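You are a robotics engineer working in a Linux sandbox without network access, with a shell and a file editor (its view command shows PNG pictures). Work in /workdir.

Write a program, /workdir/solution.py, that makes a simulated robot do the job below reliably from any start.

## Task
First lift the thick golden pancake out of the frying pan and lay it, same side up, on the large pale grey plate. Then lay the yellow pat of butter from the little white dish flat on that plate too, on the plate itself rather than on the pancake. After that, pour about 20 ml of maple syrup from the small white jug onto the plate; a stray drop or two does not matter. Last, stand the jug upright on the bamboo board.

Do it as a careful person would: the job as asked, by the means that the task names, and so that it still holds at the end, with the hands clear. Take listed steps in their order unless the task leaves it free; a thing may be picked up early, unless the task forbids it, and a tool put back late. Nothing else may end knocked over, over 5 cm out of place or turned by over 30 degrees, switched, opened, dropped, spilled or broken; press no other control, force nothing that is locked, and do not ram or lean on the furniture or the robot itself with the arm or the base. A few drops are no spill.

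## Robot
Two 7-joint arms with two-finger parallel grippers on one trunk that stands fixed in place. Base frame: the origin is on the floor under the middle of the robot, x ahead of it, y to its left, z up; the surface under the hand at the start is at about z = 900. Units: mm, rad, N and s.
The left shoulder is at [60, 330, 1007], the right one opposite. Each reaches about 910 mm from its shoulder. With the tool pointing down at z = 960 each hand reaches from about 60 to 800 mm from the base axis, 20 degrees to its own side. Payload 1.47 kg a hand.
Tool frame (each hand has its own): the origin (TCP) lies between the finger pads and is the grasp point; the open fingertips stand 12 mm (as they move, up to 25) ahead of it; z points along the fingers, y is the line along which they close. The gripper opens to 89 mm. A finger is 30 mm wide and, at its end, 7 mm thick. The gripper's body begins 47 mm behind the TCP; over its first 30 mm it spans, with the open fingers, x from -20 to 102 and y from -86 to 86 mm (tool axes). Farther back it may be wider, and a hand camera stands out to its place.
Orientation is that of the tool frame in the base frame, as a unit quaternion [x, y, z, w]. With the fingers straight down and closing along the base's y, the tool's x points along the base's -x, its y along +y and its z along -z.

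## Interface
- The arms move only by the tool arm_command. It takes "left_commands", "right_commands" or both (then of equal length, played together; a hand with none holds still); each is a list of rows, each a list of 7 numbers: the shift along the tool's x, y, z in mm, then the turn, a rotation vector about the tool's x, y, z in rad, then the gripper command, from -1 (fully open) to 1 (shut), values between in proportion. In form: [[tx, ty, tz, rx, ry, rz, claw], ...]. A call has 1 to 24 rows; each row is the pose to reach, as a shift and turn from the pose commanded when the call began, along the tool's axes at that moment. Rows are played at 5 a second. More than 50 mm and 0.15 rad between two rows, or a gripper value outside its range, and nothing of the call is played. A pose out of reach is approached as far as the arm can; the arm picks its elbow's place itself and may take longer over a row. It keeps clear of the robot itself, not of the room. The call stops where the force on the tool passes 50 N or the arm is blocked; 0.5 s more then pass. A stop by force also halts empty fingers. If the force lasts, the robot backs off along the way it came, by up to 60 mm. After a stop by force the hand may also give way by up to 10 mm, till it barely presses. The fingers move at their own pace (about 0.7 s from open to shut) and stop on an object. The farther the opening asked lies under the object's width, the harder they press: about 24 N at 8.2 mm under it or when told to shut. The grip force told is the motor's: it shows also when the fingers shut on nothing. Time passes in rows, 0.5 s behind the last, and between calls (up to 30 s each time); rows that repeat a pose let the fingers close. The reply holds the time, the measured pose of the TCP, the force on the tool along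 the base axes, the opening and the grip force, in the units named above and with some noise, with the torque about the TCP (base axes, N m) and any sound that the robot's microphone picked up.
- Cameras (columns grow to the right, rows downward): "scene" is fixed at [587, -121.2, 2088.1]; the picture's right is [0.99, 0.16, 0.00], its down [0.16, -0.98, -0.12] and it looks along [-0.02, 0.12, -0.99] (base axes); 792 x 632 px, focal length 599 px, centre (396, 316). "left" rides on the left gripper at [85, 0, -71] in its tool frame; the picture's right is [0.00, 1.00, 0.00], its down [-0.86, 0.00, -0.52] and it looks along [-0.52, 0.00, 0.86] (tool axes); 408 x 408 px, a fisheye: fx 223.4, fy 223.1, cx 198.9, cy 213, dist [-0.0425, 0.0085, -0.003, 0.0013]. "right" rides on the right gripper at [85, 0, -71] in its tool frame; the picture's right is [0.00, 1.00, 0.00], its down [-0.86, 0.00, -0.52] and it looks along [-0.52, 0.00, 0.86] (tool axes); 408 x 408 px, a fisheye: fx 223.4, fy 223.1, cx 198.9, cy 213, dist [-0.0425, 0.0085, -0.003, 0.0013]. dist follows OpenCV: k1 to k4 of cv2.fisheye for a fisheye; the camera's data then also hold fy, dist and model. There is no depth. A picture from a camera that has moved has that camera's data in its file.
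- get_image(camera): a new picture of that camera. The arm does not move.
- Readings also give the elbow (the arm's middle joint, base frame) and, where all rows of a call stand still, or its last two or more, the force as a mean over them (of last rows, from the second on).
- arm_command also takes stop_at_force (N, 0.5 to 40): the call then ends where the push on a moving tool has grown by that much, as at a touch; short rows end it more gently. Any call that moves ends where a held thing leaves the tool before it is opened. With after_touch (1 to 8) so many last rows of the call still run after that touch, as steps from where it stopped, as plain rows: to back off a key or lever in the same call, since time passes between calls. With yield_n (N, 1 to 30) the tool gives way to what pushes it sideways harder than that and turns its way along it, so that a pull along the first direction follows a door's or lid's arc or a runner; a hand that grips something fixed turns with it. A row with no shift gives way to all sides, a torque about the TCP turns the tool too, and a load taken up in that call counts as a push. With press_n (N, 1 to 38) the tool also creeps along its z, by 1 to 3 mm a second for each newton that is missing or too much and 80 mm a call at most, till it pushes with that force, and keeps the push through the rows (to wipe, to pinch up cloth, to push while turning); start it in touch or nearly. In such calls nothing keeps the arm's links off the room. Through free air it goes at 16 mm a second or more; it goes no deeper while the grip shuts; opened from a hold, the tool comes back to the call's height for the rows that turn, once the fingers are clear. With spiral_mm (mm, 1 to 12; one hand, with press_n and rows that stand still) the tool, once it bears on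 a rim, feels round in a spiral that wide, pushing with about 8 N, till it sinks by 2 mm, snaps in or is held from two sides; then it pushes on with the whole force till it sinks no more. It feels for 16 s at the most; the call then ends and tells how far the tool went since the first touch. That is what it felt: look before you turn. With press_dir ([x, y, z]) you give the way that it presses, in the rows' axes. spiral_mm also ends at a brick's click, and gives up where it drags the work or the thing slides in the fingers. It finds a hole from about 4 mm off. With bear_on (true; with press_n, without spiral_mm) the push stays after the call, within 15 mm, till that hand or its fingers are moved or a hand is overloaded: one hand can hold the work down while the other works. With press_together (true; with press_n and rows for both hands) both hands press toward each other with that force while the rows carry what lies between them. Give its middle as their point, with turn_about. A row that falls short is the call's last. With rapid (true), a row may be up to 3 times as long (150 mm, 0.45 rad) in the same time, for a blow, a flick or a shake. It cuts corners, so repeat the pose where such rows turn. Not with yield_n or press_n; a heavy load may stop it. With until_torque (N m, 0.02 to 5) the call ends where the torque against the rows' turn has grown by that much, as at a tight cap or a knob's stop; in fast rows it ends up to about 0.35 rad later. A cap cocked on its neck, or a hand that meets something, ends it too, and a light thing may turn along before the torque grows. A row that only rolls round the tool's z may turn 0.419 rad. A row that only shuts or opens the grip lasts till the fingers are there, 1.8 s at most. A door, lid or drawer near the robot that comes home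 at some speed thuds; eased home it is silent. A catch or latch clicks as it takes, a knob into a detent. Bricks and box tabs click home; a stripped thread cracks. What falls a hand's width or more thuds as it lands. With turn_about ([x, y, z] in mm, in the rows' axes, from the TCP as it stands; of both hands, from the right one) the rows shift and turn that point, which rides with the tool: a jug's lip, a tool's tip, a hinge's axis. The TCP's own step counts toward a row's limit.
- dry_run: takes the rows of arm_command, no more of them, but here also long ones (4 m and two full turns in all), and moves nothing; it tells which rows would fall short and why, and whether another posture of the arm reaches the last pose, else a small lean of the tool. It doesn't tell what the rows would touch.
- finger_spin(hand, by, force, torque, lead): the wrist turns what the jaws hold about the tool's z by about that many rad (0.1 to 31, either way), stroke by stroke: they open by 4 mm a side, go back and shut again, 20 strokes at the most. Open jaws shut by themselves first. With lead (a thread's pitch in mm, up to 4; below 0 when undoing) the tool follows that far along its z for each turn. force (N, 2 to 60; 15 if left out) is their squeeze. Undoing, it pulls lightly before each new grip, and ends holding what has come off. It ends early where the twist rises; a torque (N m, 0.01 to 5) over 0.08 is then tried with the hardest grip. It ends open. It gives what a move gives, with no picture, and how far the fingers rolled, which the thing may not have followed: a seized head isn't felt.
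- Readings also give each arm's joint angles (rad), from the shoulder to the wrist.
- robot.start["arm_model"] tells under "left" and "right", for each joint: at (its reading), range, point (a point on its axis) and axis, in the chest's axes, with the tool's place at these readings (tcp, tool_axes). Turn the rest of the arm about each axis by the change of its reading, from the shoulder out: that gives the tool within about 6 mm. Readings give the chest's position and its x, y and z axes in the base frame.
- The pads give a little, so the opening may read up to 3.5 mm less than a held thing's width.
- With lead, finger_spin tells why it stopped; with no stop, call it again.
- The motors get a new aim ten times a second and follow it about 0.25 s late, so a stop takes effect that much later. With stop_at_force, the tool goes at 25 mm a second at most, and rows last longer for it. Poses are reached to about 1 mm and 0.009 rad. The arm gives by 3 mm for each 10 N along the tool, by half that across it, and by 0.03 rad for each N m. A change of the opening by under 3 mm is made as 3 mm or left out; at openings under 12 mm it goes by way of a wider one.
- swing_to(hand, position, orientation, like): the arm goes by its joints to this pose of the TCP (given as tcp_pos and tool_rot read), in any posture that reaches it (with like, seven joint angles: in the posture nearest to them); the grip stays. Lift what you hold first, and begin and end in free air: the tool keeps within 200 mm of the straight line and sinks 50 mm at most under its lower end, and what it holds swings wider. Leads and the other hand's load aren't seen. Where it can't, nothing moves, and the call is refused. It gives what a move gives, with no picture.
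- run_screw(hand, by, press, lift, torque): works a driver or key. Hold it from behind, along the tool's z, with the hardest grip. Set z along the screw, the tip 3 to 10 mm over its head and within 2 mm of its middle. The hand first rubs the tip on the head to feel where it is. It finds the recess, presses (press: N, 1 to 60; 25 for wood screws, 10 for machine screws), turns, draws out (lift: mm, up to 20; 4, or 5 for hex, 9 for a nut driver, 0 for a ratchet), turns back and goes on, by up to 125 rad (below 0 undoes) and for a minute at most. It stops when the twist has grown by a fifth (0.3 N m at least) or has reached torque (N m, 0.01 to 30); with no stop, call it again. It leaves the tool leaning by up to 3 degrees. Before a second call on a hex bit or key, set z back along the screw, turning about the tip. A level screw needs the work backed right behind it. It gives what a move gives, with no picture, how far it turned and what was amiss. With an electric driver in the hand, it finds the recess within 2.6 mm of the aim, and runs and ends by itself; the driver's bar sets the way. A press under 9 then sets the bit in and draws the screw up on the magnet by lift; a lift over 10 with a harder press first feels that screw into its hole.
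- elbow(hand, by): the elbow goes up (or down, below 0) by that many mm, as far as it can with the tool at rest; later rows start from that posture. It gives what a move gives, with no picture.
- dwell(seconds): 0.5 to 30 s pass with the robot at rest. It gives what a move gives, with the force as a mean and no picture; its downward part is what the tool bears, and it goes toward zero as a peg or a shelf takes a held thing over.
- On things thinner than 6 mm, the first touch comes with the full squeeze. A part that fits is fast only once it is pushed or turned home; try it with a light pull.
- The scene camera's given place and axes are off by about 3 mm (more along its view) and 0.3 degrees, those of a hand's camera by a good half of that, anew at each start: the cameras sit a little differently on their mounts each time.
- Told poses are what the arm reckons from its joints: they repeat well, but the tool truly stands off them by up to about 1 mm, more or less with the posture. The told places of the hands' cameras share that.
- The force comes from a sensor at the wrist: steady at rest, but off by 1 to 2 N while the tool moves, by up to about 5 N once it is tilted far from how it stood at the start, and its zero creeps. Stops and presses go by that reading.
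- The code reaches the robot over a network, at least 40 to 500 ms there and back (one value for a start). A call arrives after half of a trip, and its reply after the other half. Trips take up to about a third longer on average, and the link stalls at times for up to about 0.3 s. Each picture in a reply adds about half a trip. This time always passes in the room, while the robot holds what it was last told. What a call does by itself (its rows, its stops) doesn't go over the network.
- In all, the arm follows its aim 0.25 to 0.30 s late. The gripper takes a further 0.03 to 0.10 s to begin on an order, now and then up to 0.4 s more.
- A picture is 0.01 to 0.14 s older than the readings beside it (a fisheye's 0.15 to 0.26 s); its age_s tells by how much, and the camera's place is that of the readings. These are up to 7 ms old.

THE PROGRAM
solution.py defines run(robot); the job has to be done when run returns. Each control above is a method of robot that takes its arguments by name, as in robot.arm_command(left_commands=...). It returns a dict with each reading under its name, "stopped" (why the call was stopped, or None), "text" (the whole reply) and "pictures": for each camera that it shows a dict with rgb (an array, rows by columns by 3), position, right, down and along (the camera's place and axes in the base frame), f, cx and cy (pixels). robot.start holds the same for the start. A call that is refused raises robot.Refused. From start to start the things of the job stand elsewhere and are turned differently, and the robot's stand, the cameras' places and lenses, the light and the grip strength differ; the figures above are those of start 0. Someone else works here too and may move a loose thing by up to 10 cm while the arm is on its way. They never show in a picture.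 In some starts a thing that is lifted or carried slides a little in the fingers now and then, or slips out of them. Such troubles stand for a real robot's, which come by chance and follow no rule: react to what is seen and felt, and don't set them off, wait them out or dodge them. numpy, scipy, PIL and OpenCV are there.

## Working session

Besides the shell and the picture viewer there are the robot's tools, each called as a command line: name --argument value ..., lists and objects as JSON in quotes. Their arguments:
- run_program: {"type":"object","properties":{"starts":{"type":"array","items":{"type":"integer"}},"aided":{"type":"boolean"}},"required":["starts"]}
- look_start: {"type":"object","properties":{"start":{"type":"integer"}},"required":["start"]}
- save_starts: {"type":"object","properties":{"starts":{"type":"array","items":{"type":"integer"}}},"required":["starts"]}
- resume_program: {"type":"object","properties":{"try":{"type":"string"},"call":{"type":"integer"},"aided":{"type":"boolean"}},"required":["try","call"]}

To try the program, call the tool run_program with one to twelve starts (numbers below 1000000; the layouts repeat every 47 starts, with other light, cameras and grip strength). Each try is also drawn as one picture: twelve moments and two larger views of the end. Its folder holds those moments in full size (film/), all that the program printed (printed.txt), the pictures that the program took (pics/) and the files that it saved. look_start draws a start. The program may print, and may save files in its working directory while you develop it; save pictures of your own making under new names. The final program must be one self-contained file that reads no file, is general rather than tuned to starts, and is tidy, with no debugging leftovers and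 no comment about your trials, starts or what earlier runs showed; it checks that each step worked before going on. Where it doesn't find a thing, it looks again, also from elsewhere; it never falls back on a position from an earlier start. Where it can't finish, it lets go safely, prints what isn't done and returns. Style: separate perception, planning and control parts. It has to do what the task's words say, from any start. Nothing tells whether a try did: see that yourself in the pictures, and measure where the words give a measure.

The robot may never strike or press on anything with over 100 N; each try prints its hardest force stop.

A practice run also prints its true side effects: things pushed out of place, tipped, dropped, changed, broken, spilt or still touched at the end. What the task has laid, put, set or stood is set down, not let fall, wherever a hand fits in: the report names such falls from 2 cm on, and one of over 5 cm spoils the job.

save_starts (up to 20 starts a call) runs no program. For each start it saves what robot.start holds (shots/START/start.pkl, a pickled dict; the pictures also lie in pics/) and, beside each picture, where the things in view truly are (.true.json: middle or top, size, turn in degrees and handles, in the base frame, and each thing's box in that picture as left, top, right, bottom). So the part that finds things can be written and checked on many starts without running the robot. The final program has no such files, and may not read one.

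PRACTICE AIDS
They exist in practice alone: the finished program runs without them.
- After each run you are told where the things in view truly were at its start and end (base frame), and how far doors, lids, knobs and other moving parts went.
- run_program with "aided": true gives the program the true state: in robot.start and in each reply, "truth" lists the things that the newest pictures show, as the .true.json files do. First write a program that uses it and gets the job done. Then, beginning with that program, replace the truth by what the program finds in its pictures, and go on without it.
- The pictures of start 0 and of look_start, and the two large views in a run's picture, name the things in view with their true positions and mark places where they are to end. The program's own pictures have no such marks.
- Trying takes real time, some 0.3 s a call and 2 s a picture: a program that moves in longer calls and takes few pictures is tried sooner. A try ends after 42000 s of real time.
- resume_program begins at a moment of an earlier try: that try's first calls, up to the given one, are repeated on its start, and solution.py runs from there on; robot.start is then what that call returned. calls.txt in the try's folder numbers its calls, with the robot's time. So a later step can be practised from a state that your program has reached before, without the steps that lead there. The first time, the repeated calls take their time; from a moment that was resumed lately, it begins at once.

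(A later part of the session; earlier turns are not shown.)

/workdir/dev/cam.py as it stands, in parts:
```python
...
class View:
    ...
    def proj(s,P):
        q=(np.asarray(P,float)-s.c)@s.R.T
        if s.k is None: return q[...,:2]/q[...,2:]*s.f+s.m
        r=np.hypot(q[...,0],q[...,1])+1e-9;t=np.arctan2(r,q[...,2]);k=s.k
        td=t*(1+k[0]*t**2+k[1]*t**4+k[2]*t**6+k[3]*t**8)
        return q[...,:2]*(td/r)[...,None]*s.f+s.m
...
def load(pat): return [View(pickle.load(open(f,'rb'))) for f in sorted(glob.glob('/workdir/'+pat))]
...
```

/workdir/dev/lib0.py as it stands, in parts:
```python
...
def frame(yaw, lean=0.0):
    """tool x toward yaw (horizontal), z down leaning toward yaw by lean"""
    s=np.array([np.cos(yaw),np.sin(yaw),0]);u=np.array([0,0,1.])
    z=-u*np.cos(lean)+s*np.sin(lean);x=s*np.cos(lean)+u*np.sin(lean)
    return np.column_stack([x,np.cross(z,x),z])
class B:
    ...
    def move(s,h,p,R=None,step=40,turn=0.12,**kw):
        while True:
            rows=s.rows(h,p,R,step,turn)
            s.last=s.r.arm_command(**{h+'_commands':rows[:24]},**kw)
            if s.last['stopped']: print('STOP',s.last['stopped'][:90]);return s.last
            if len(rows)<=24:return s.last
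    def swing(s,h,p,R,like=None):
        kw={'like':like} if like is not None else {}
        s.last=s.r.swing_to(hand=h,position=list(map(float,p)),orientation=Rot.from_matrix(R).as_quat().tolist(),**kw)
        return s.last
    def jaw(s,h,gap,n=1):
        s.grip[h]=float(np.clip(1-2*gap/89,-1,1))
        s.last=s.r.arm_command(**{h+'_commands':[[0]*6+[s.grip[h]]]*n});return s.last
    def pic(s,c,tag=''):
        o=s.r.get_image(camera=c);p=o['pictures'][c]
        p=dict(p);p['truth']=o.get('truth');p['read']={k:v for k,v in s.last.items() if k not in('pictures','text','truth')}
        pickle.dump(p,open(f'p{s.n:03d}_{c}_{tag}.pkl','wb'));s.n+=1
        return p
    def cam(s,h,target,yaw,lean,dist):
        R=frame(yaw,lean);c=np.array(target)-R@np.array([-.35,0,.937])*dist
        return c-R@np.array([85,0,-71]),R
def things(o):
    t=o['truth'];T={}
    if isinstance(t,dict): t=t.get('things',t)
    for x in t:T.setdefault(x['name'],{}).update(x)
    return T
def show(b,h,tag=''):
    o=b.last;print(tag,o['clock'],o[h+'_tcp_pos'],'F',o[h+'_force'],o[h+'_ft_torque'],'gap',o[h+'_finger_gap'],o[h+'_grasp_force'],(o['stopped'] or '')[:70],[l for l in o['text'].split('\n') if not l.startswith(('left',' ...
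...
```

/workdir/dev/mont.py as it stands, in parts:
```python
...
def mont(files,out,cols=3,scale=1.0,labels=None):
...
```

```bash
cd /workdir; cut -c1-520 runs/005_start0/printed.txt | grep -v '^right\|^chest' | head -26
```

```text
 10.2 [727.6, 359.6, 1040.4] F [0.3, 0.1, -0.2] [-0.01, 0.05, 0.01] gap 88.8 0.1  
 11.2 [744.9, 359.1, 1000.3] F [0.1, -0.2, 0.2] [0.04, 0.0, 0.01] gap 88.8 0.1  
 13.2 [747.0, 358.6, 966.0] F [0.1, -0.1, -0.2] [0.02, 0.01, 0.01] gap 88.8 0.0  
82 14.3 [747.0, 358.5, 966.1] F [0.2, -0.1, 0.1] [0.03, 0.02, 0.01] gap 82.0 0.1  
79 15.6 [747.0, 358.5, 966.2] F [0.2, 0.1, 0.2] [0.0, 0.03, 0.01] gap 79.2 0.3  
76 16.6 [747.0, 358.5, 966.3] F [0.2, 0.0, 0.4] [0.0, 0.02, 0.0] gap 76.4 0.0  
73 17.6 [746.8, 358.7, 966.7] F [0.2, 0.1, 0.3] [0.0, 0.01, 0.01] gap 72.5 0.6  
70 18.5 [746.8, 358.7, 967.0] F [0.2, -0.1, 0.7] [0.02, 0.01, 0.01] gap 70.0 1.2  
67 19.5 [746.8, 358.7, 966.5] F [0.3, -0.1, 1.2] [0.01, 0.0, 0.0] gap 67.5 1.7  
64 20.5 [746.8, 358.7, 966.9] F [0.3, -0.1, 1.2] [0.02, -0.01, 0.01] gap 64.4 2.0  
61 21.5 [746.8, 358.7, 966.6] F [0.4, -0.1, 2.1] [0.02, 0.0, 0.01] gap 61.6 2.5  
 23.0 [747.2, 359.0, 989.6] F [0.5, -0.3, -0.3] [0.06, 0.08, 0.01] gap 61.3 2.0  
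 24.6 [706.6, 359.1, 1058.5] F [0.1, 0.3, -0.8] [-0.02, 0.03, 0.01] gap 61.3 1.0  
{'name': 'golden pancake', 'centre': [709.0, 359.0, 1046.0], 'corners': [[739.0, 395.0, 1040.0], [688.0, 396.0, 1042.0], [681.0, 326.0, 1050.0], [731.0, 318.0, 1035.0]], 'top_z': 1065.0}
 27.2 [706.9, 358.6, 1059.8] F [0.2, 0.1, -0.6] [0.0, 0.03, 0.0] gap 61.3 1.5  
[0.25, -0.04, -0.6]
 30.1 [373.5, 162.5, 1060.7] F [0.5, -0.2, -0.5] [0.03, 0.09, 0.0] gap 61.3 1.2  
 31.4 [375.1, 162.9, 947.2] F [-0.2, 0.0, -0.5] [0.04, -0.02, 0.0] gap 61.3 1.5  
STOP stopped in row 11 (left hand): the force on the tool changed by as much as was asked; the 
 34.2 [373.9, 162.0, 931.1] F [0.6, -0.2, 0.9] [0.06, 0.01, 0.01] gap 61.3 2.0 stopped in row 11 (left hand): the force on the tool changed by as muc 
[376. 162. 922.]
 38.1 [376.3, 107.2, 1075.9] F [0.6, 0.5, -0.5] [-0.03, 0.1, 0.03] gap 88.8 0.1  
 40.4 [376.1, 219.5, 1044.2] F [0.0, 0.1, -0.2] [-0.02, -0.01, 0.02] gap 88.8 0.1  
 42.5 [343.1, 193.0, 1049.6] F [0.4, -0.1, 0.1] [0.05, 0.06, 0.01] gap 88.8 0.1  
 45.9 [416.0, 202.5, 1045.1] F [0.2, -0.1, -0.4] [-0.02, 0.03, -0.02] gap 88.8 0.0  
 48.0 [433.5, 161.9, 1043.8] F [-0.1, 0.4, -0.3] [-0.06, 0.01, 0.02] gap 88.8 0.1  
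```

```bash
cd /workdir/dev; cat > pm.py <<'E'
import sys
from cam import *;from mont import mont
fs=[f for p in sys.argv[3:] for f in sorted(glob.glob('/workdir/runs/'+p))]
mont([pickle.load(open(f,'rb'))['rgb'][...,::-1] if f.endswith('pkl') else cv2.imread(f) for f in fs],'/tmp/m.png',int(sys.argv[1]),float(sys.argv[2]),[f[14:] for f in fs])
E
python3 pm.py 4 1.1 '005*/p*_left*.pkl'
```

```text
(no output)
```

View /tmp/m.png

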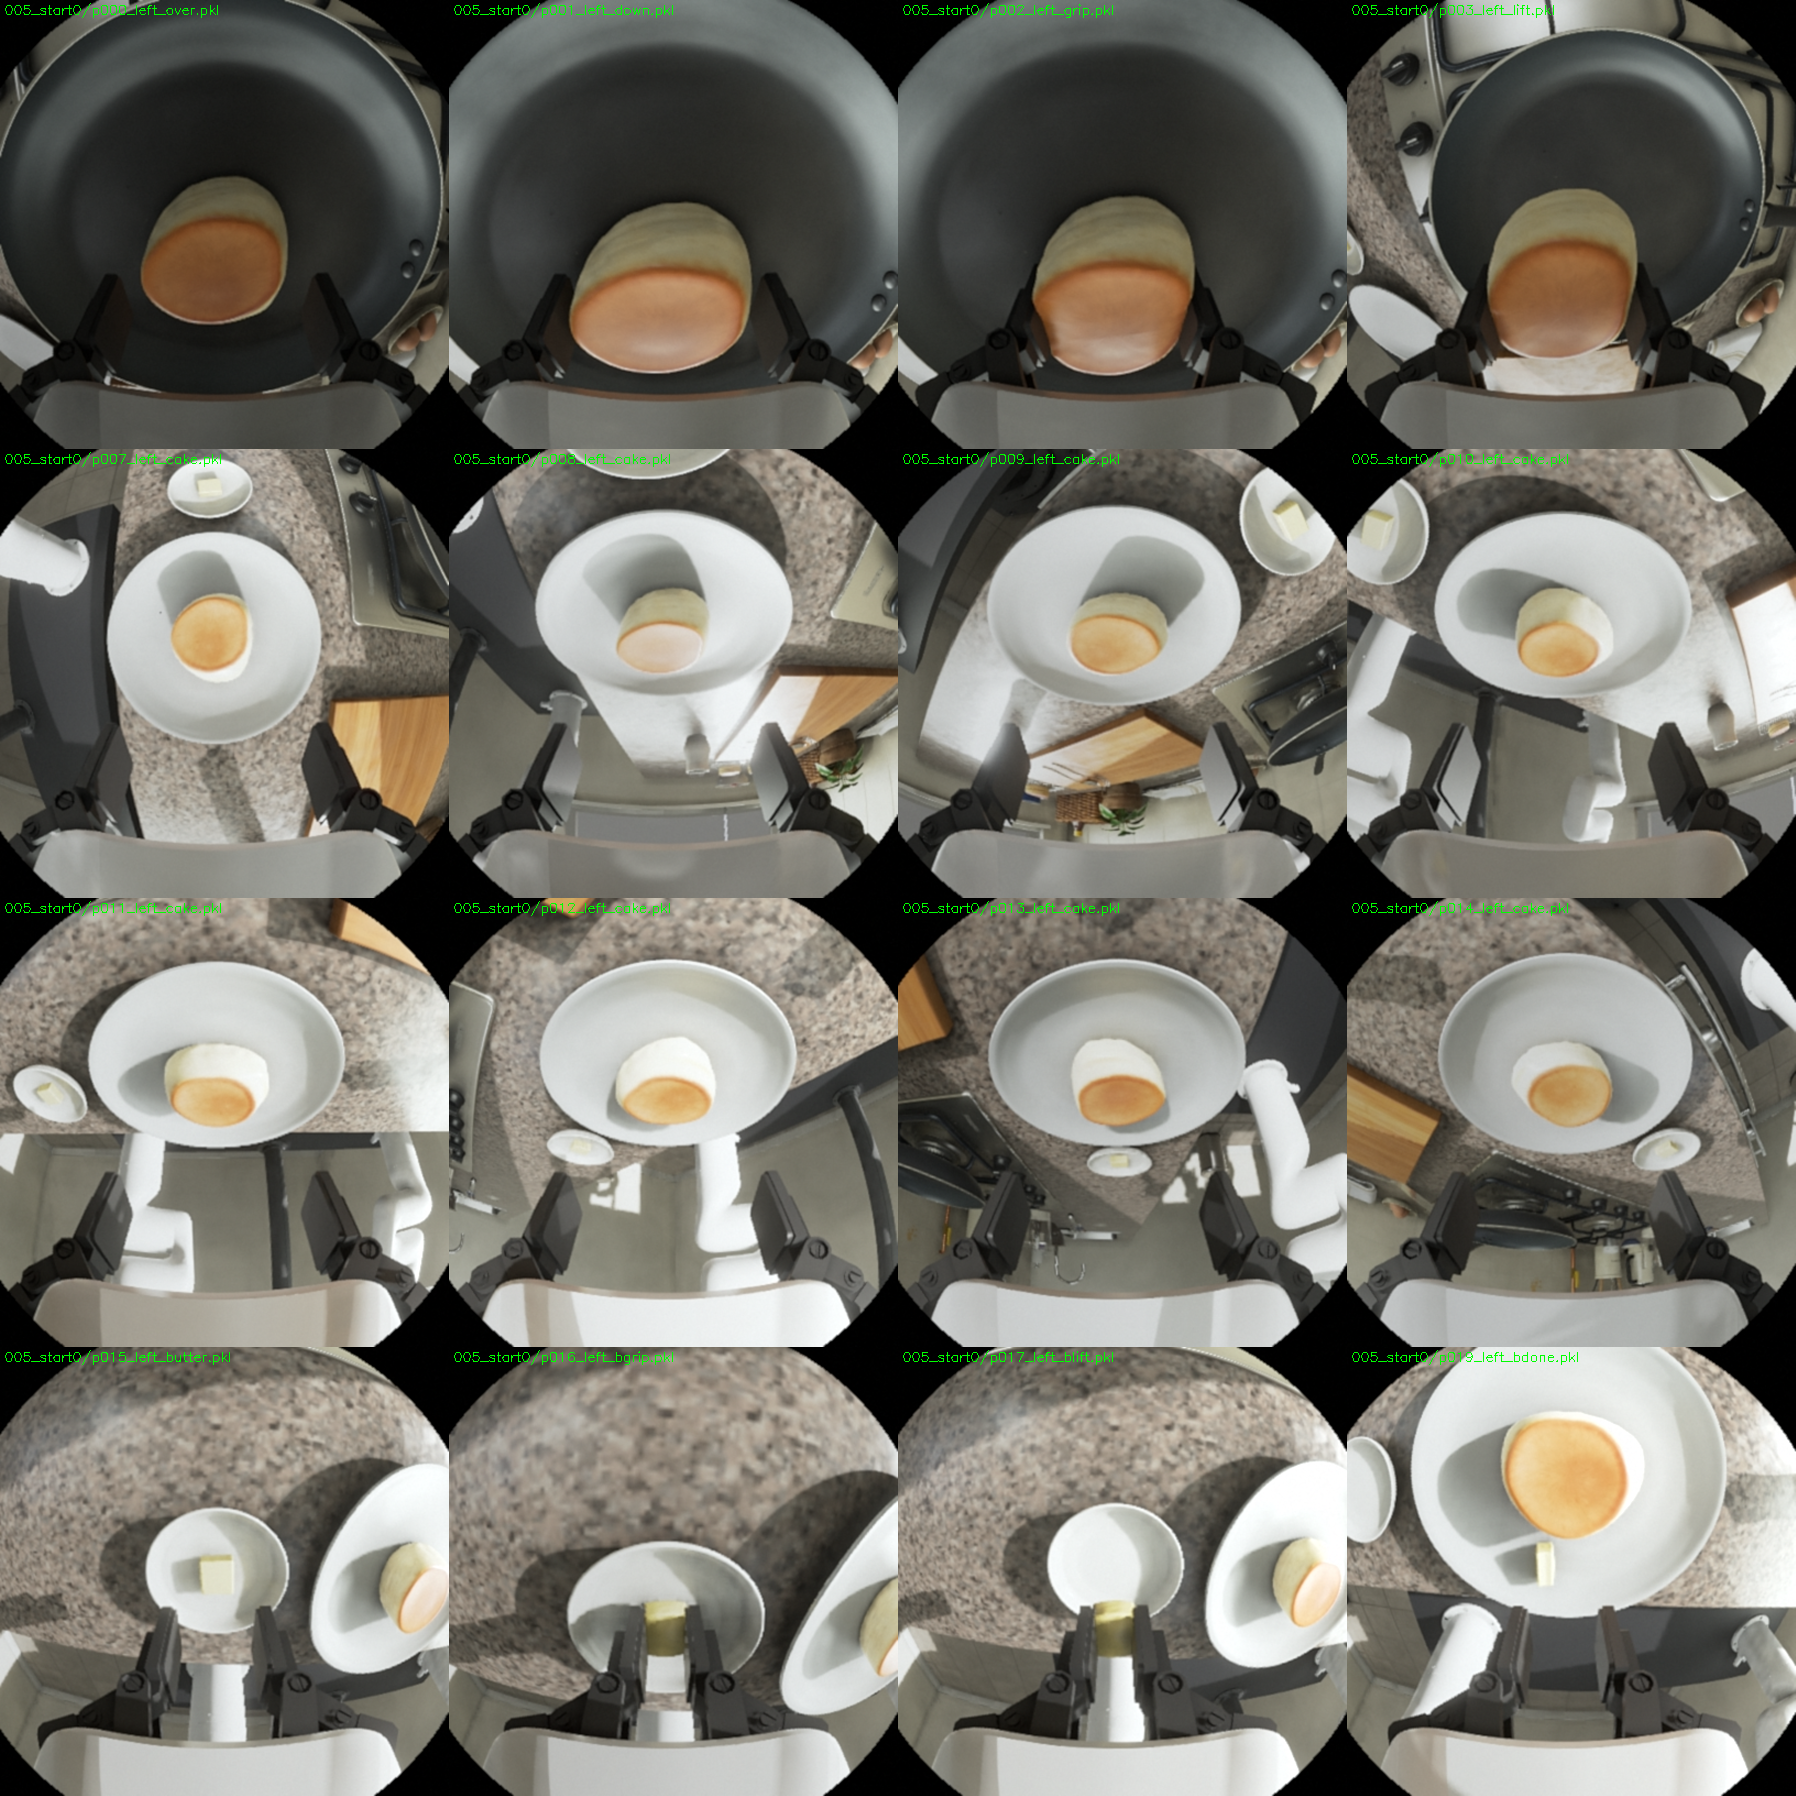

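```bash
cd /workdir; 
cat dev/lib0.py > solution.py; cat >> solution.py <<'E'
def run(robot):
    b=B(robot);T=things(robot.start);h='right'
    b.swing('left',[400,350,1200],frame(0),[0,0,0,1.4,0,1.4,0])
    b.swing('right',[400,-300,1200],frame(0),[0,0,0,1.4,0,1.4,0])
    a=np.radians(35)
    for up in [120,70,50]:
        t=things(b.pic('scene'))['syrup jug'] if up==120 else things(b.pic(h))['syrup jug']
        yaw=np.radians(t['yaw']+180);s=np.array([np.cos(yaw),np.sin(yaw),0]);foot=np.array(t['centre'])+13*s;foot[2]=900
        R=frame(yaw,a);g=foot+[0,0,66]-2*R[:,2]
        b.move(h,g-R[:,2]*up,R);robot.dwell(seconds=2)
    b.move(h,g,R,stop_at_force=5);show(b,h)
    b.jaw(h,56);b.jaw(h,0);show(b,h);print(things(b.pic(h,'grip'))['syrup jug'])
    b.move(h,g+[0,0,30],R,step=10);b.last=robot.dwell(seconds=3);show(b,h);print(b.last['right_mean force'])
    lip=R.T@(foot+32*s+[0,0,80]-g)
    p=np.array(things(b.pic('scene'))['serving plate']['centre'])
    b.move('left',*b.cam('left',p+[0,0,20],1.2,-.4,260))
    def pose(th):
        Rt=frame(yaw,a-th);hz=max(50,30+80*np.cos(th));return p*[1,1,0]+[0,-20,915+hz]-Rt@lip,Rt
    b.move(h,*pose(0),step=20)
    for d in [0,15,25,35,40,44,48,52,55,58,61,64,67,70,73,76,80,85,90,95,100,50,0]:
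        b.move(h,*pose(np.radians(d)),turn=.04);b.last=robot.dwell(seconds=4);show(b,h,d);print(b.last['right_mean force'])
        b.pic(h,f't{d}');T=things(b.pic('left',f't{d}'))
        print([T[k] for k in T if 'syrup' in k or 'plate' in k])
    b.move(h,g+[0,0,30],R,step=20)
    b.move(h,g+[0,0,-3],R,step=3,stop_at_force=4);show(b,h);b.jaw(h,89);b.move(h,g-R[:,2]*100)
E
```

```text
(no output)
```

run_program --starts '[0]' --aided true

```text
start 0: the program ran to its end; ended at 184 s after 116 calls; force stops 0; side effects: none; picture: runs/006_start0/film.png
truly, at the start (base frame, mm): golden pancake middle [749.0, 359.0, 960.0]; serving plate middle [374.0, 162.0, 912.0], turned 180.0 degrees; butter pat middle [370.0, 350.0, 914.0]; syrup jug middle [439.0, -214.0, 940.0], turned -90.0 degrees; bamboo board top [662.0, -160.0, 918.0], turned -90.0 degrees; bamboo board middle [662.0, -160.0, 909.0], turned -90.0 degrees; top kitchen unit drawer middle [497.0, -92.0, 778.0], slid to 0.0 (shut 0.0, open 475.0); fork middle [650.0, -202.0, 929.0], turned -2.0 degrees; butter dish middle [370.0, 350.0, 910.0], turned -90.0 degrees; spoon middle [650.0, -245.0, 927.0], turned 1.0 degrees
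truly, at the end (base frame, mm): golden pancake middle [749.0, 359.0, 960.0]; serving plate middle [374.0, 162.0, 912.0], turned 180.0 degrees; butter pat middle [370.0, 350.0, 914.0]; syrup jug middle [437.0, -193.0, 940.0], turned -97.0 degrees; bamboo board top [662.0, -160.0, 918.0], turned -90.0 degrees; butter dish middle [370.0, 350.0, 910.0], turned -90.0 degrees; fork middle [650.0, -202.0, 929.0], turned -2.0 degrees; spoon middle [650.0, -245.0, 927.0], turned 1.0 degrees; front right knob middle [577.0, 365.0, 916.0], turned to 0.0 degrees (shut 0.0, open 160.0); bamboo board middle [662.0, -160.0, 909.0], turned -90.0 degrees; back right knob middle [577.0, 445.0, 916.0], turned to 0.0 degrees (shut 0.0, open 160.0); small dark pancake middle [592.0, -528.0, 929.0]; oven temperature dial middle [237.0, 315.0, 806.0], turned to 0.0 degrees (shut 0.0, open 260.0); cooling rack middle [650.0, -525.0, 908.0], turned -88.0 degrees; back left knob middle [577.0, 525.0, 916.0], turned to 0.0 degrees (shut 0.0, open 160.0); large dark pancake middle [706.0, -522.0, 931.0]
truly, parts that move: top kitchen unit drawer slides from 0 (shut) to 475 (open) mm: 0 at the start, 0 to 0 on the way, 0 at the end; front right knob turns from 0 (shut) to 160 (open) degrees: 0 at the start, 0 to 0 on the way, 0 at the end; back right knob turns from 0 (shut) to 160 (open) degrees: 0 at the start, 0 to 0 on the way, 0 at the end; back left knob turns from 0 (shut) to 160 (open) degrees: 0 at the start, 0 to 0 on the way, 0 at the end; front left knob turns from 0 (shut) to 160 (open) degrees: 0 at the start, 0 to 0 on the way, 0 at the end; oven temperature dial turns from 0 (shut) to 260 (open) degrees: 0 at the start, 0 to 0 on the way, 0 at the end; second kitchen unit drawer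 slides from 0 (shut) to 475 (open) mm: 0 at the start, 0 to 0 on the way, 0 at the end
0], 'yaw': -93.0, 'tilt': 19, 'foot_top_z': [929.0, 1035.0], 'handles': [[371.0, 44.0, 1006.0]]}]
90 148.8 [373.5, 112.9, 1011.4] F [-0.1, 0.4, -3.5] [0.01, -0.03, 0.01] gap 49.3 23.1  
[-0.05, 0.35, -3.56]
[{'name': 'serving plate', 'centre': [374.0, 162.0, 912.0], 'size': [234.0, 234.0, 25.0], 'yaw': 180.0, 'tilt': 0, 'foot_top_z': [900.0, 925.0]}, {'name': 'syrup jug', 'centre': [373.0, 80.0, 982.0], 'size': [92.0, 60.0, 80.0], 'yaw': -93.0, 'tilt': 19, 'foot_top_z': [929.0, 1035.0], 'handles': [[371.0, 44.0, 1006.0]]}]
95 154.5 [373.5, 112.9, 1011.4] F [0.0, 0.4, -3.5] [0.0, -0.01, 0.01] gap 49.3 22.9  
[-0.03, 0.36, -3.57]
[{'name': 'serving plate', 'centre': [374.0, 162.0, 912.0], 'size': [234.0, 234.0, 25.0], 'yaw': 180.0, 'tilt': 0, 'foot_top_z': [900.0, 925.0]}, {'name': 'syrup jug', 'centre': [373.0, 80.0, 982.0], 'size': [92.0, 60.0, 80.0], 'yaw': -93.0, 'tilt': 19, 'foot_top_z': [929.0, 1035.0], 'handles': [[371.0, 44.0, 1006.0]]}]
100 160.2 [373.5, 112.9, 1011.4] F [-0.1, 0.4, -3.5] [0.01, -0.02, 0.01] gap 49.3 23.2  
[-0.06, 0.38, -3.56]
[{'name': 'serving plate', 'centre': [374.0, 162.0, 912.0], 'size': [234.0, 234.0, 25.0], 'yaw': 180.0, 'tilt': 0, 'foot_top_z': [900.0, 925.0]}, {'name': 'syrup jug', 'centre': [373.0, 80.0, 982.0], 'size': [92.0, 60.0, 80.0], 'yaw': -93.0, 'tilt': 19, 'foot_top_z': [929.0, 1035.0], 'handles': [[371.0, 44.0, 1006.0]]}]
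50 165.9 [374.2, 110.9, 1014.0] F [-0.1, 0.5, -3.6] [-0.02, -0.04, 0.01] gap 49.3 23.1  
[-0.03, 0.48, -3.63]
[{'name': 'serving plate', 'centre': [374.0, 162.0, 912.0], 'size': [234.0, 234.0, 25.0], 'yaw': 180.0, 'tilt': 0, 'foot_top_z': [900.0, 925.0]}, {'name': 'syrup jug', 'centre': [373.0, 81.0, 982.0], 'size': [92.0, 60.0, 80.0], 'yaw': -93.0, 'tilt': 14, 'foot_top_z': [932.0, 1033.0], 'handles': [[372.0, 43.0, 1003.0]]}]
0 175.7 [374.1, 109.0, 1012.5] F [1.0, 0.2, -2.8] [-0.1, 0.12, 0.09] gap 49.3 23.6  
[0.97, 0.19, -2.82]
[{'name': 'serving plate', 'centre': [374.0, 162.0, 912.0], 'size': [234.0, 234.0, 25.0], 'yaw': 180.0, 'tilt': 0, 'foot_top_z': [900.0, 925.0]}, {'name': 'syrup jug', 'centre': [374.0, 114.0, 969.0], 'size': [92.0, 60.0, 80.0], 'yaw': -93.0, 'tilt': 36, 'foot_top_z': [909.0, 1029.0], 'handles': [[372.0, 73.0, 953.0]]}]
STOP stopped in row 7 (right hand): the force on the tool changed by as much as was asked; the 
 181.6 [438.7, -201.8, 986.2] F [1.3, 0.4, -2.7] [-0.11, 0.14, 0.11] gap 48.7 21.3 stopped in row 7 (right hand): the force on the tool changed by as muc
```

```bash
cd /workdir; cut -c1-230 runs/006_start0/printed.txt | head -70; cd dev;python3 pm.py 6 .75 '006*/p*_t*.pkl'
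```

```text
 22.6 [439.6, -201.5, 967.3] F [1.1, 0.5, 0.5] [-0.08, 0.13, 0.1] gap 88.8 0.0  
 25.0 [439.4, -201.5, 967.4] F [0.6, 0.4, 0.7] [-0.07, 0.17, 0.09] gap 54.0 23.8  
{'name': 'syrup jug', 'centre': [439.0, -214.0, 940.0], 'size': [92.0, 60.0, 80.0], 'yaw': -90.0, 'tilt': 0, 'foot_top_z': [900.0, 980.0], 'handles': [[439.0, -256.0, 951.0]]}
 30.1 [439.0, -202.2, 998.1] F [1.2, 0.4, -2.9] [-0.09, 0.15, 0.11] gap 51.2 23.4  
[1.27, 0.51, -2.92]
0 43.6 [374.5, 109.5, 1013.1] F [1.2, 0.4, -2.8] [-0.08, 0.14, 0.11] gap 51.2 23.4  
[1.17, 0.44, -2.88]
[{'name': 'serving plate', 'centre': [374.0, 162.0, 912.0], 'size': [234.0, 234.0, 25.0], 'yaw': 180.0, 'tilt': 0, 'foot_top_z': [900.0, 925.0]}, {'name': 'syrup jug', 'centre': [374.0, 102.0, 978.0], 'size': [92.0, 60.0, 80.0], '
15 50.3 [374.4, 106.7, 1018.8] F [0.7, 0.0, -2.6] [-0.01, 0.1, 0.04] gap 50.7 22.9  
[0.79, -0.03, -2.67]
[{'name': 'serving plate', 'centre': [374.0, 162.0, 912.0], 'size': [234.0, 234.0, 25.0], 'yaw': 180.0, 'tilt': 0, 'foot_top_z': [900.0, 925.0]}, {'name': 'syrup jug', 'centre': [374.0, 91.0, 985.0], 'size': [92.0, 60.0, 80.0], 'y
25 56.6 [373.5, 106.7, 1020.1] F [0.4, -0.1, -3.2] [0.06, 0.06, 0.02] gap 50.4 21.5  
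[0.44, -0.05, -3.24]
[{'name': 'serving plate', 'centre': [374.0, 162.0, 912.0], 'size': [234.0, 234.0, 25.0], 'yaw': 180.0, 'tilt': 0, 'foot_top_z': [900.0, 925.0]}, {'name': 'syrup jug', 'centre': [373.0, 86.0, 987.0], 'size': [92.0, 60.0, 80.0], 'y
35 62.9 [373.6, 107.9, 1019.2] F [0.2, 0.0, -3.2] [0.05, 0.03, 0.01] gap 50.1 20.2  
[0.21, 0.07, -3.22]
[{'name': 'serving plate', 'centre': [374.0, 162.0, 912.0], 'size': [234.0, 234.0, 25.0], 'yaw': 180.0, 'tilt': 0, 'foot_top_z': [900.0, 925.0]}, {'name': 'syrup jug', 'centre': [374.0, 84.0, 986.0], 'size': [92.0, 60.0, 80.0], 'y
40 68.9 [373.9, 109.0, 1018.0] F [0.3, 0.0, -3.4] [0.05, 0.02, 0.0] gap 49.3 22.7  
[0.27, 0.02, -3.36]
[{'name': 'serving plate', 'centre': [374.0, 162.0, 912.0], 'size': [234.0, 234.0, 25.0], 'yaw': 180.0, 'tilt': 0, 'foot_top_z': [900.0, 925.0]}, {'name': 'syrup jug', 'centre': [373.0, 83.0, 984.0], 'size': [92.0, 60.0, 80.0], 'y
44 74.6 [374.2, 109.3, 1017.0] F [0.2, 0.0, -3.5] [0.05, 0.02, 0.0] gap 49.3 23.5  
[0.27, 0.01, -3.52]
[{'name': 'serving plate', 'centre': [374.0, 162.0, 912.0], 'size': [234.0, 234.0, 25.0], 'yaw': 180.0, 'tilt': 0, 'foot_top_z': [900.0, 925.0]}, {'name': 'syrup jug', 'centre': [374.0, 81.0, 985.0], 'size': [92.0, 60.0, 80.0], 'y
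48 80.5 [374.2, 110.3, 1014.4] F [0.2, -0.1, -3.3] [0.09, 0.02, 0.0] gap 49.3 23.7  
[0.23, -0.06, -3.38]
[{'name': 'serving plate', 'centre': [374.0, 162.0, 912.0], 'size': [234.0, 234.0, 25.0], 'yaw': 180.0, 'tilt': 0, 'foot_top_z': [900.0, 925.0]}, {'name': 'syrup jug', 'centre': [374.0, 80.0, 984.0], 'size': [92.0, 60.0, 80.0], 'y
52 86.2 [374.0, 112.2, 1013.1] F [0.2, 0.1, -3.7] [0.05, 0.01, -0.01] gap 49.3 23.1  
[0.13, 0.04, -3.71]
[{'name': 'serving plate', 'centre': [374.0, 162.0, 912.0], 'size': [234.0, 234.0, 25.0], 'yaw': 180.0, 'tilt': 0, 'foot_top_z': [900.0, 925.0]}, {'name': 'syrup jug', 'centre': [374.0, 80.0, 985.0], 'size': [92.0, 60.0, 80.0], 'y
55 91.9 [373.5, 112.9, 1011.4] F [0.1, 0.4, -3.5] [0.0, 0.0, 0.0] gap 49.3 22.8  
[0.03, 0.28, -3.53]
[{'name': 'serving plate', 'centre': [374.0, 162.0, 912.0], 'size': [234.0, 234.0, 25.0], 'yaw': 180.0, 'tilt': 0, 'foot_top_z': [900.0, 925.0]}, {'name': 'syrup jug', 'centre': [373.0, 80.0, 982.0], 'size': [92.0, 60.0, 80.0], 'y
58 97.6 [373.5, 112.9, 1011.4] F [0.0, 0.3, -3.5] [0.02, -0.01, 0.01] gap 49.3 22.5  
[0.04, 0.27, -3.53]
[{'name': 'serving plate', 'centre': [374.0, 162.0, 912.0], 'size': [234.0, 234.0, 25.0], 'yaw': 180.0, 'tilt': 0, 'foot_top_z': [900.0, 925.0]}, {'name': 'syrup jug', 'centre': [373.0, 80.0, 982.0], 'size': [92.0, 60.0, 80.0], 'y
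61 103.3 [373.5, 112.9, 1011.4] F [0.1, 0.4, -3.5] [0.01, 0.0, 0.01] gap 49.3 23.6  
[0.07, 0.3, -3.54]
[{'name': 'serving plate', 'centre': [374.0, 162.0, 912.0], 'size': [234.0, 234.0, 25.0], 'yaw': 180.0, 'tilt': 0, 'foot_top_z': [900.0, 925.0]}, {'name': 'syrup jug', 'centre': [373.0, 80.0, 982.0], 'size': [92.0, 60.0, 80.0], 'y
64 109.0 [373.5, 112.9, 1011.4] F [0.1, 0.2, -3.6] [0.02, 0.0, 0.0] gap 49.3 22.4  
[0.07, 0.29, -3.53]
[{'name': 'serving plate', 'centre': [374.0, 162.0, 912.0], 'size': [234.0, 234.0, 25.0], 'yaw': 180.0, 'tilt': 0, 'foot_top_z': [900.0, 925.0]}, {'name': 'syrup jug', 'centre': [373.0, 80.0, 982.0], 'size': [92.0, 60.0, 80.0], 'y
67 114.7 [373.5, 112.9, 1011.4] F [0.0, 0.3, -3.6] [0.0, -0.01, 0.01] gap 49.3 23.1  
[0.07, 0.3, -3.54]
[{'name': 'serving plate', 'centre': [374.0, 162.0, 912.0], 'size': [234.0, 234.0, 25.0], 'yaw': 180.0, 'tilt': 0, 'foot_top_z': [900.0, 925.0]}, {'name': 'syrup jug', 'centre': [373.0, 80.0, 982.0], 'size': [92.0, 60.0, 80.0], 'y
70 120.4 [373.5, 112.9, 1011.4] F [0.0, 0.4, -3.5] [0.01, -0.01, 0.01] gap 49.3 22.8  
[0.03, 0.32, -3.54]
[{'name': 'serving plate', 'centre': [374.0, 162.0, 912.0], 'size': [234.0, 234.0, 25.0], 'yaw': 180.0, 'tilt': 0, 'foot_top_z': [900.0, 925.0]}, {'name': 'syrup jug', 'centre': [373.0, 80.0, 982.0], 'size': [92.0, 60.0, 80.0], 'y
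73 126.1 [373.5, 112.9, 1011.4] F [0.0, 0.2, -3.5] [0.03, -0.01, 0.01] gap 49.3 23.4  
[0.02, 0.32, -3.56]
[{'name': 'serving plate', 'centre': [374.0, 162.0, 912.0], 'size': [234.0, 234.0, 25.0], 'yaw': 180.0, 'tilt': 0, 'foot_top_z': [900.0, 925.0]}, {'name': 'syrup jug', 'centre': [373.0, 80.0, 982.0], 'size': [92.0, 60.0, 80.0], 'y
76 131.8 [373.5, 112.9, 1011.4] F [0.0, 0.3, -3.5] [0.02, -0.01, 0.0] gap 49.3 22.8  
[-0.03, 0.34, -3.54]
[{'name': 'serving plate', 'centre': [374.0, 162.0, 912.0], 'size': [234.0, 234.0, 25.0], 'yaw': 180.0, 'tilt': 0, 'foot_top_z': [900.0, 925.0]}, {'name': 'syrup jug', 'centre': [373.0, 80.0, 982.0], 'size': [92.0, 60.0, 80.0], 'y
80 137.4 [373.5, 112.9, 1011.4] F [-0.1, 0.3, -3.6] [0.01, -0.02, 0.01] gap 49.3 22.8  
[-0.05, 0.32, -3.57]
[{'name': 'serving plate', 'centre': [374.0, 162.0, 912.0], 'size': [234.0, 234.0, 25.0], 'yaw': 180.0, 'tilt': 0, 'foot_top_z': [900.0, 925.0]}, {'name': 'syrup jug', 'centre': [373.0, 80.0, 982.0], 'size': [92.0, 60.0, 80.0], 'y
85 143.1 [373.5, 112.9, 1011.4] F [0.0, 0.3, -3.6] [0.01, -0.01, 0.01] gap 49.3 23.6  
[-0.05, 0.34, -3.6]
[{'name': 'serving plate', 'centre': [374.0, 162.0, 912.0], 'size': [234.0, 234.0, 25.0], 'yaw': 180.0, 'tilt': 0, 'foot_top_z': [900.0, 925.0]}, {'name': 'syrup jug', 'centre': [373.0, 80.0, 982.0], 'size': [92.0, 60.0, 80.0], 'y
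90 148.8 [373.5, 112.9, 1011.4] F [-0.1, 0.4, -3.5] [0.01, -0.03, 0.01] gap 49.3 23.1  
[-0.05, 0.35, -3.56]
[{'name': 'serving plate', 'centre': [374.0, 162.0, 912.0], 'size': [234.0, 234.0, 25.0], 'yaw': 180.0, 'tilt': 0, 'foot_top_z': [900.0, 925.0]}, {'name': 'syrup jug', 'centre': [373.0, 80.0, 982.0], 'size': [92.0, 60.0, 80.0], 'y
95 154.5 [373.5, 112.9, 1011.4] F [0.0, 0.4, -3.5] [0.0, -0.01, 0.01] gap 49.3 22.9  
[-0.03, 0.36, -3.57]
[{'name': 'serving plate', 'centre': [374.0, 162.0, 912.0], 'size': [234.0, 234.0, 25.0], 'yaw': 180.0, 'tilt': 0, 'foot_top_z': [900.0, 925.0]}, {'name': 'syrup jug', 'centre': [373.0, 80.0, 982.0], 'size': [92.0, 60.0, 80.0], 'y
100 160.2 [373.5, 112.9, 1011.4] F [-0.1, 0.4, -3.5] [0.01, -0.02, 0.01] gap 49.3 23.2  
[-0.06, 0.38, -3.56]
[{'name': 'serving plate', 'centre': [374.0, 162.0, 912.0], 'size': [234.0, 234.0, 25.0], 'yaw': 180.0, 'tilt': 0, 'foot_top_z': [900.0, 925.0]}, {'name': 'syrup jug', 'centre': [373.0, 80.0, 982.0], 'size': [92.0, 60.0, 80.0], 'y
50 165.9 [374.2, 110.9, 1014.0] F [-0.1, 0.5, -3.6] [-0.02, -0.04, 0.01] gap 49.3 23.1  
[-0.03, 0.48, -3.63]
```

View /tmp/m.png

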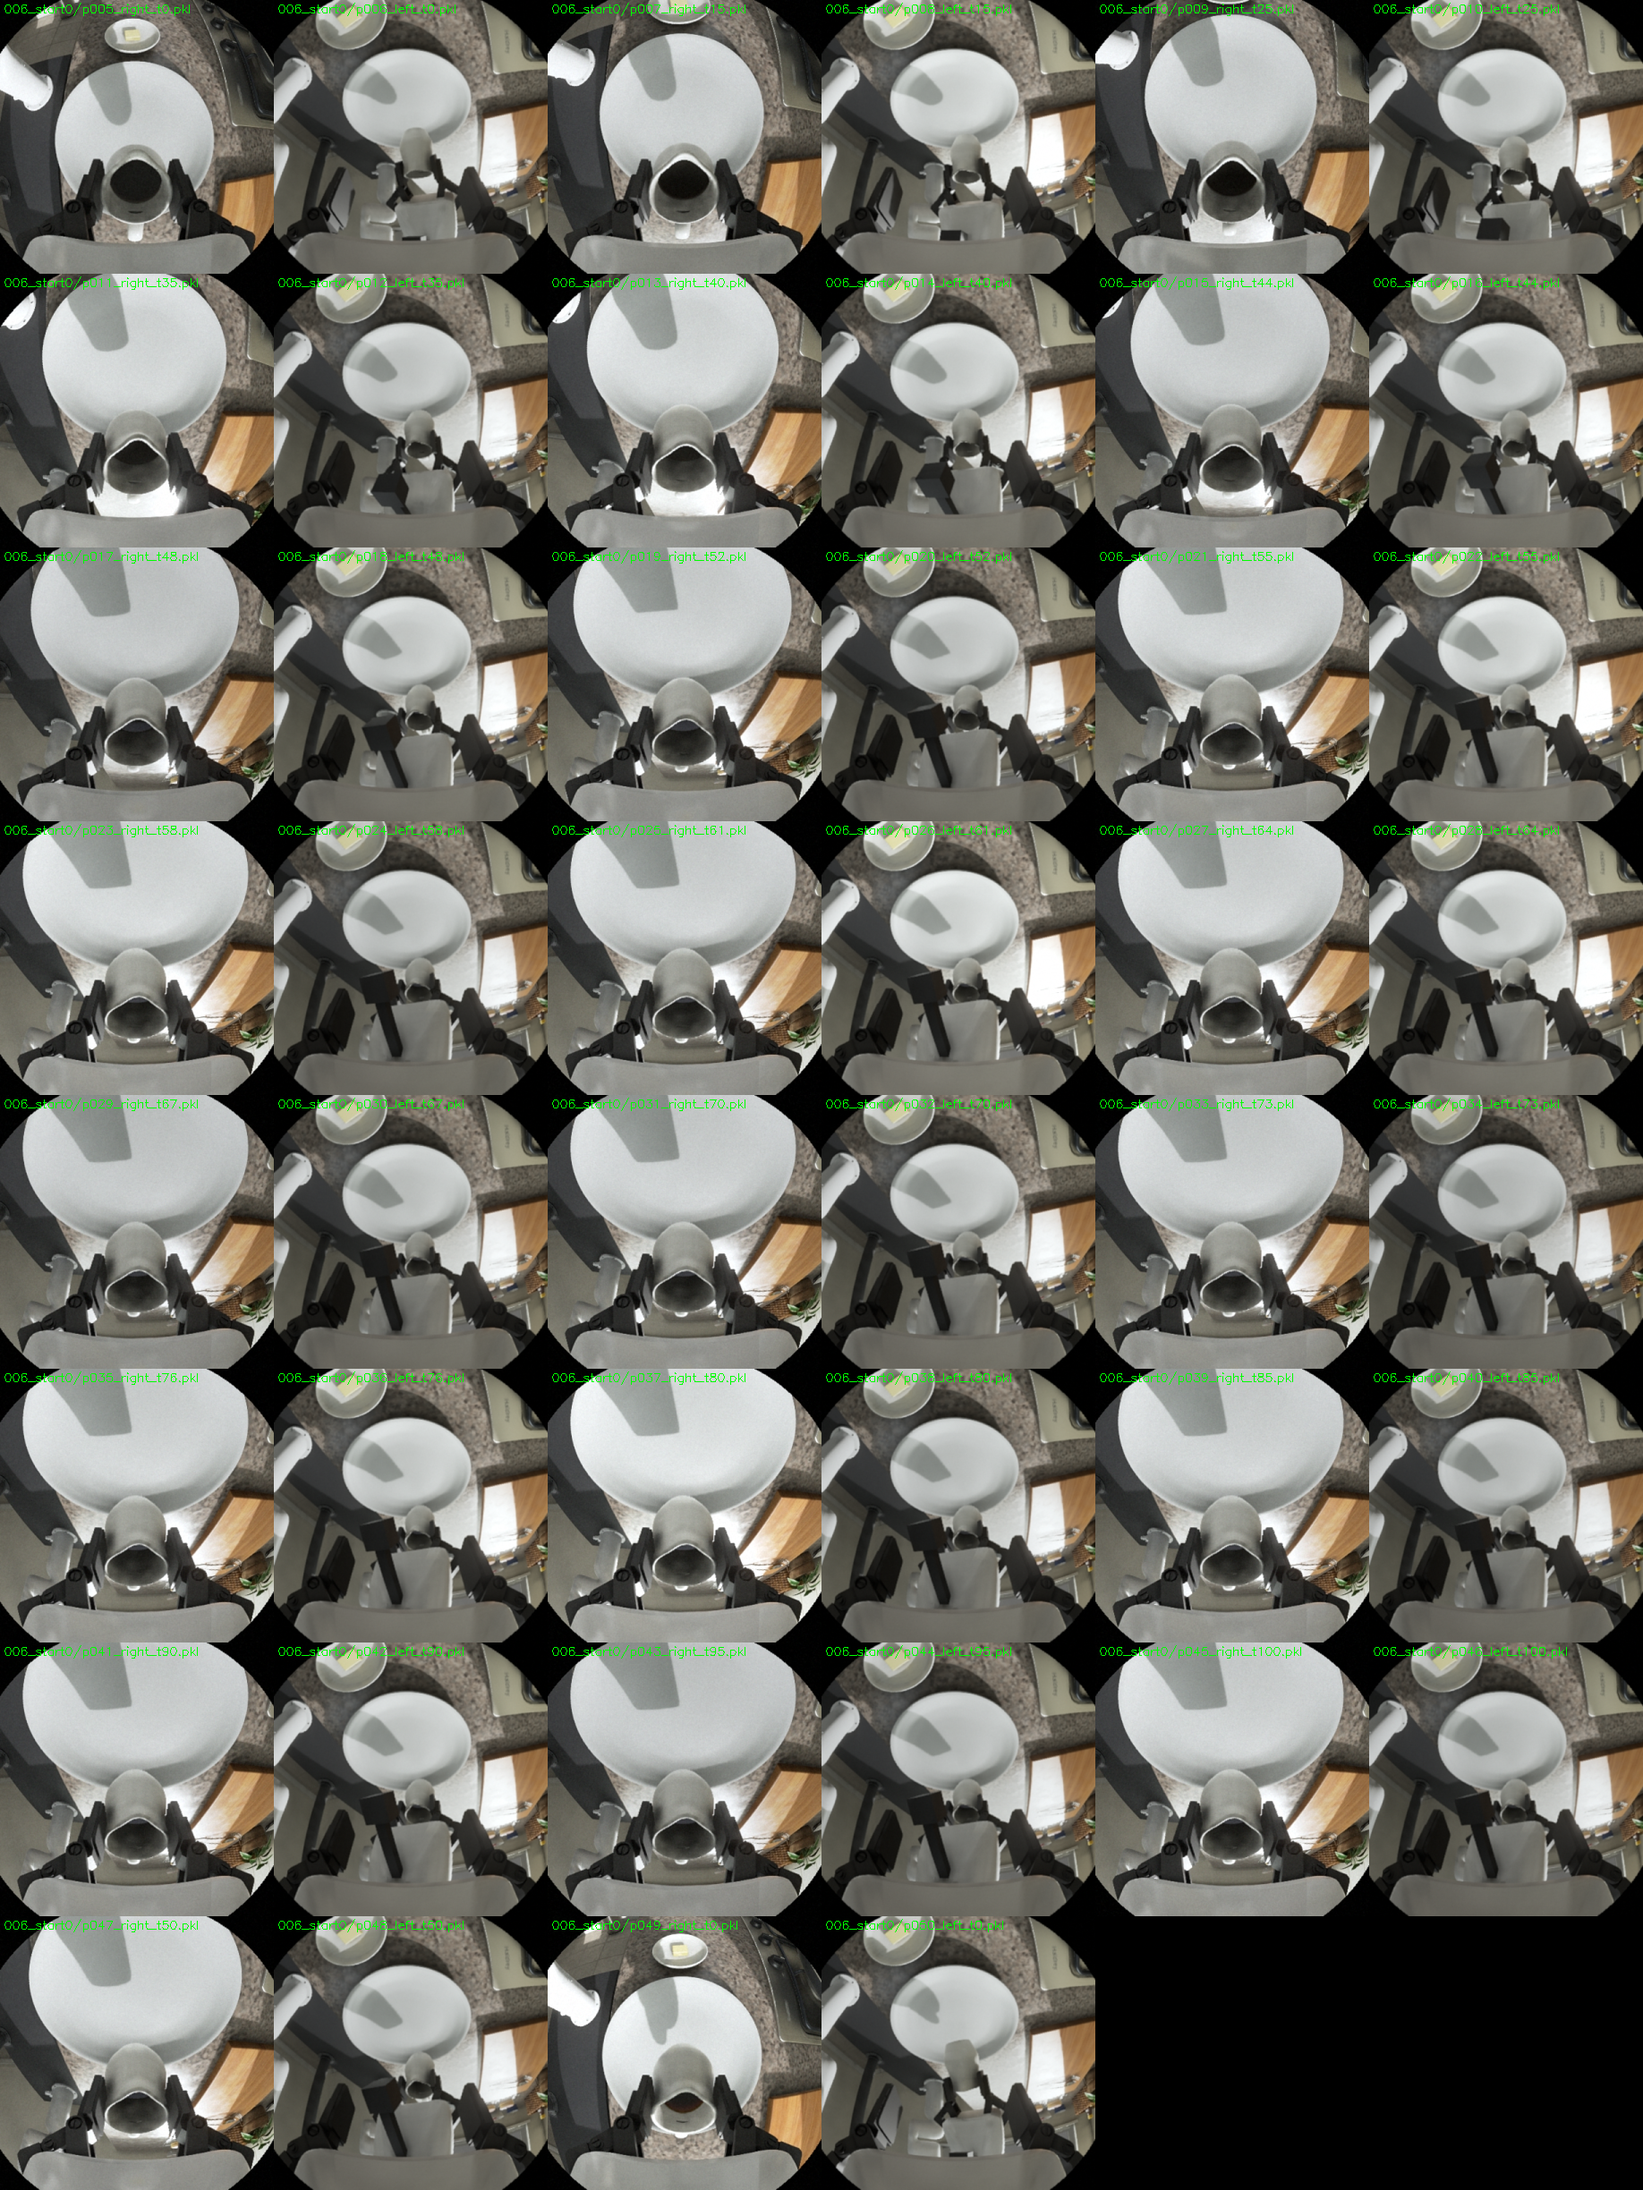

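```bash
cd /workdir; grep -o "'syrup jug', 'centre[^}]*" runs/006_start0/printed.txt | sed "s/'size': \[92.0, 60.0, 80.0\],//" | head -11; cd dev; cat > jughull.py <<'E'
from cam import *;from mont import mont
J=load('runs/003_start0/*jug.pkl')
prof=[(0,21),(4,24),(12,28),(20,29.7),(27,30),(34,29.3),(42,27.5),(50,25.3),(58,23.5),(65,23),(71,23.6),(77,25)]
ims=[]
for v in [J[1],J[3],J[7],J[6],J[2],J[4]]:
    c=v.proj([439,-214,940]).round().astype(int);S=5;o=c-60
    im=cv2.resize(v.rgb[o[1]:o[1]+120,o[0]:o[0]+120,::-1],None,fx=S,fy=S,interpolation=cv2.INTER_CUBIC)
    a=np.linspace(0,6.283,70)
    def dr(P,col):
        for u in (v.proj(P)-o+.5)*S-.5: cv2.circle(im,tuple(u.round().astype(int)),0,col,1)
    for z,r in prof: dr(np.c_[439+r*np.cos(a),-201+r*np.sin(a),900+z+0*a],(0,0,255))
    for s,z in [(33,80),(-25,66),(-35,69),(-45,67),(-54,61),(-59,51),(-56,40),(-48,30),(-38,23),(-30,20)]:
        dr(np.c_[439+np.linspace(-6.5,6.5,30)*(s<0),-201+s+np.zeros(30),900+z+np.zeros(30)],(255,0,0))
    ims.append(im[::-1,::-1])
mont(ims,'/tmp/m.png',3)
E
python3 jughull.py
```

```text
'syrup jug', 'centre': [439.0, -214.0, 940.0],  'yaw': -90.0, 'tilt': 0, 'foot_top_z': [900.0, 980.0], 'handles': [[439.0, -256.0, 951.0]]
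'syrup jug', 'centre': [374.0, 102.0, 978.0],  'yaw': -91.0, 'tilt': 8, 'foot_top_z': [932.0, 1024.0], 'handles': [[374.0, 59.0, 983.0]]
'syrup jug', 'centre': [374.0, 91.0, 985.0],  'yaw': -91.0, 'tilt': 4, 'foot_top_z': [942.0, 1029.0], 'handles': [[373.0, 50.0, 999.0]]
'syrup jug', 'centre': [373.0, 86.0, 987.0],  'yaw': -92.0, 'tilt': 10, 'foot_top_z': [940.0, 1035.0], 'handles': [[372.0, 47.0, 1005.0]]
'syrup jug', 'centre': [374.0, 84.0, 986.0],  'yaw': -92.0, 'tilt': 11, 'foot_top_z': [938.0, 1035.0], 'handles': [[372.0, 45.0, 1005.0]]
'syrup jug', 'centre': [373.0, 83.0, 984.0],  'yaw': -93.0, 'tilt': 9, 'foot_top_z': [937.0, 1031.0], 'handles': [[372.0, 44.0, 1001.0]]
'syrup jug', 'centre': [374.0, 81.0, 985.0],  'yaw': -93.0, 'tilt': 13, 'foot_top_z': [935.0, 1034.0], 'handles': [[372.0, 43.0, 1004.0]]
'syrup jug', 'centre': [374.0, 80.0, 984.0],  'yaw': -92.0, 'tilt': 17, 'foot_top_z': [932.0, 1036.0], 'handles': [[372.0, 43.0, 1007.0]]
'syrup jug', 'centre': [374.0, 80.0, 985.0],  'yaw': -93.0, 'tilt': 20, 'foot_top_z': [930.0, 1039.0], 'handles': [[372.0, 45.0, 1009.0]]
'syrup jug', 'centre': [373.0, 80.0, 982.0],  'yaw': -93.0, 'tilt': 19, 'foot_top_z': [929.0, 1035.0], 'handles': [[371.0, 44.0, 1006.0]]
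'syrup jug', 'centre': [373.0, 80.0, 982.0],  'yaw': -93.0, 'tilt': 19, 'foot_top_z': [929.0, 1035.0], 'handles': [[371.0, 44.0, 1006.0]]
```

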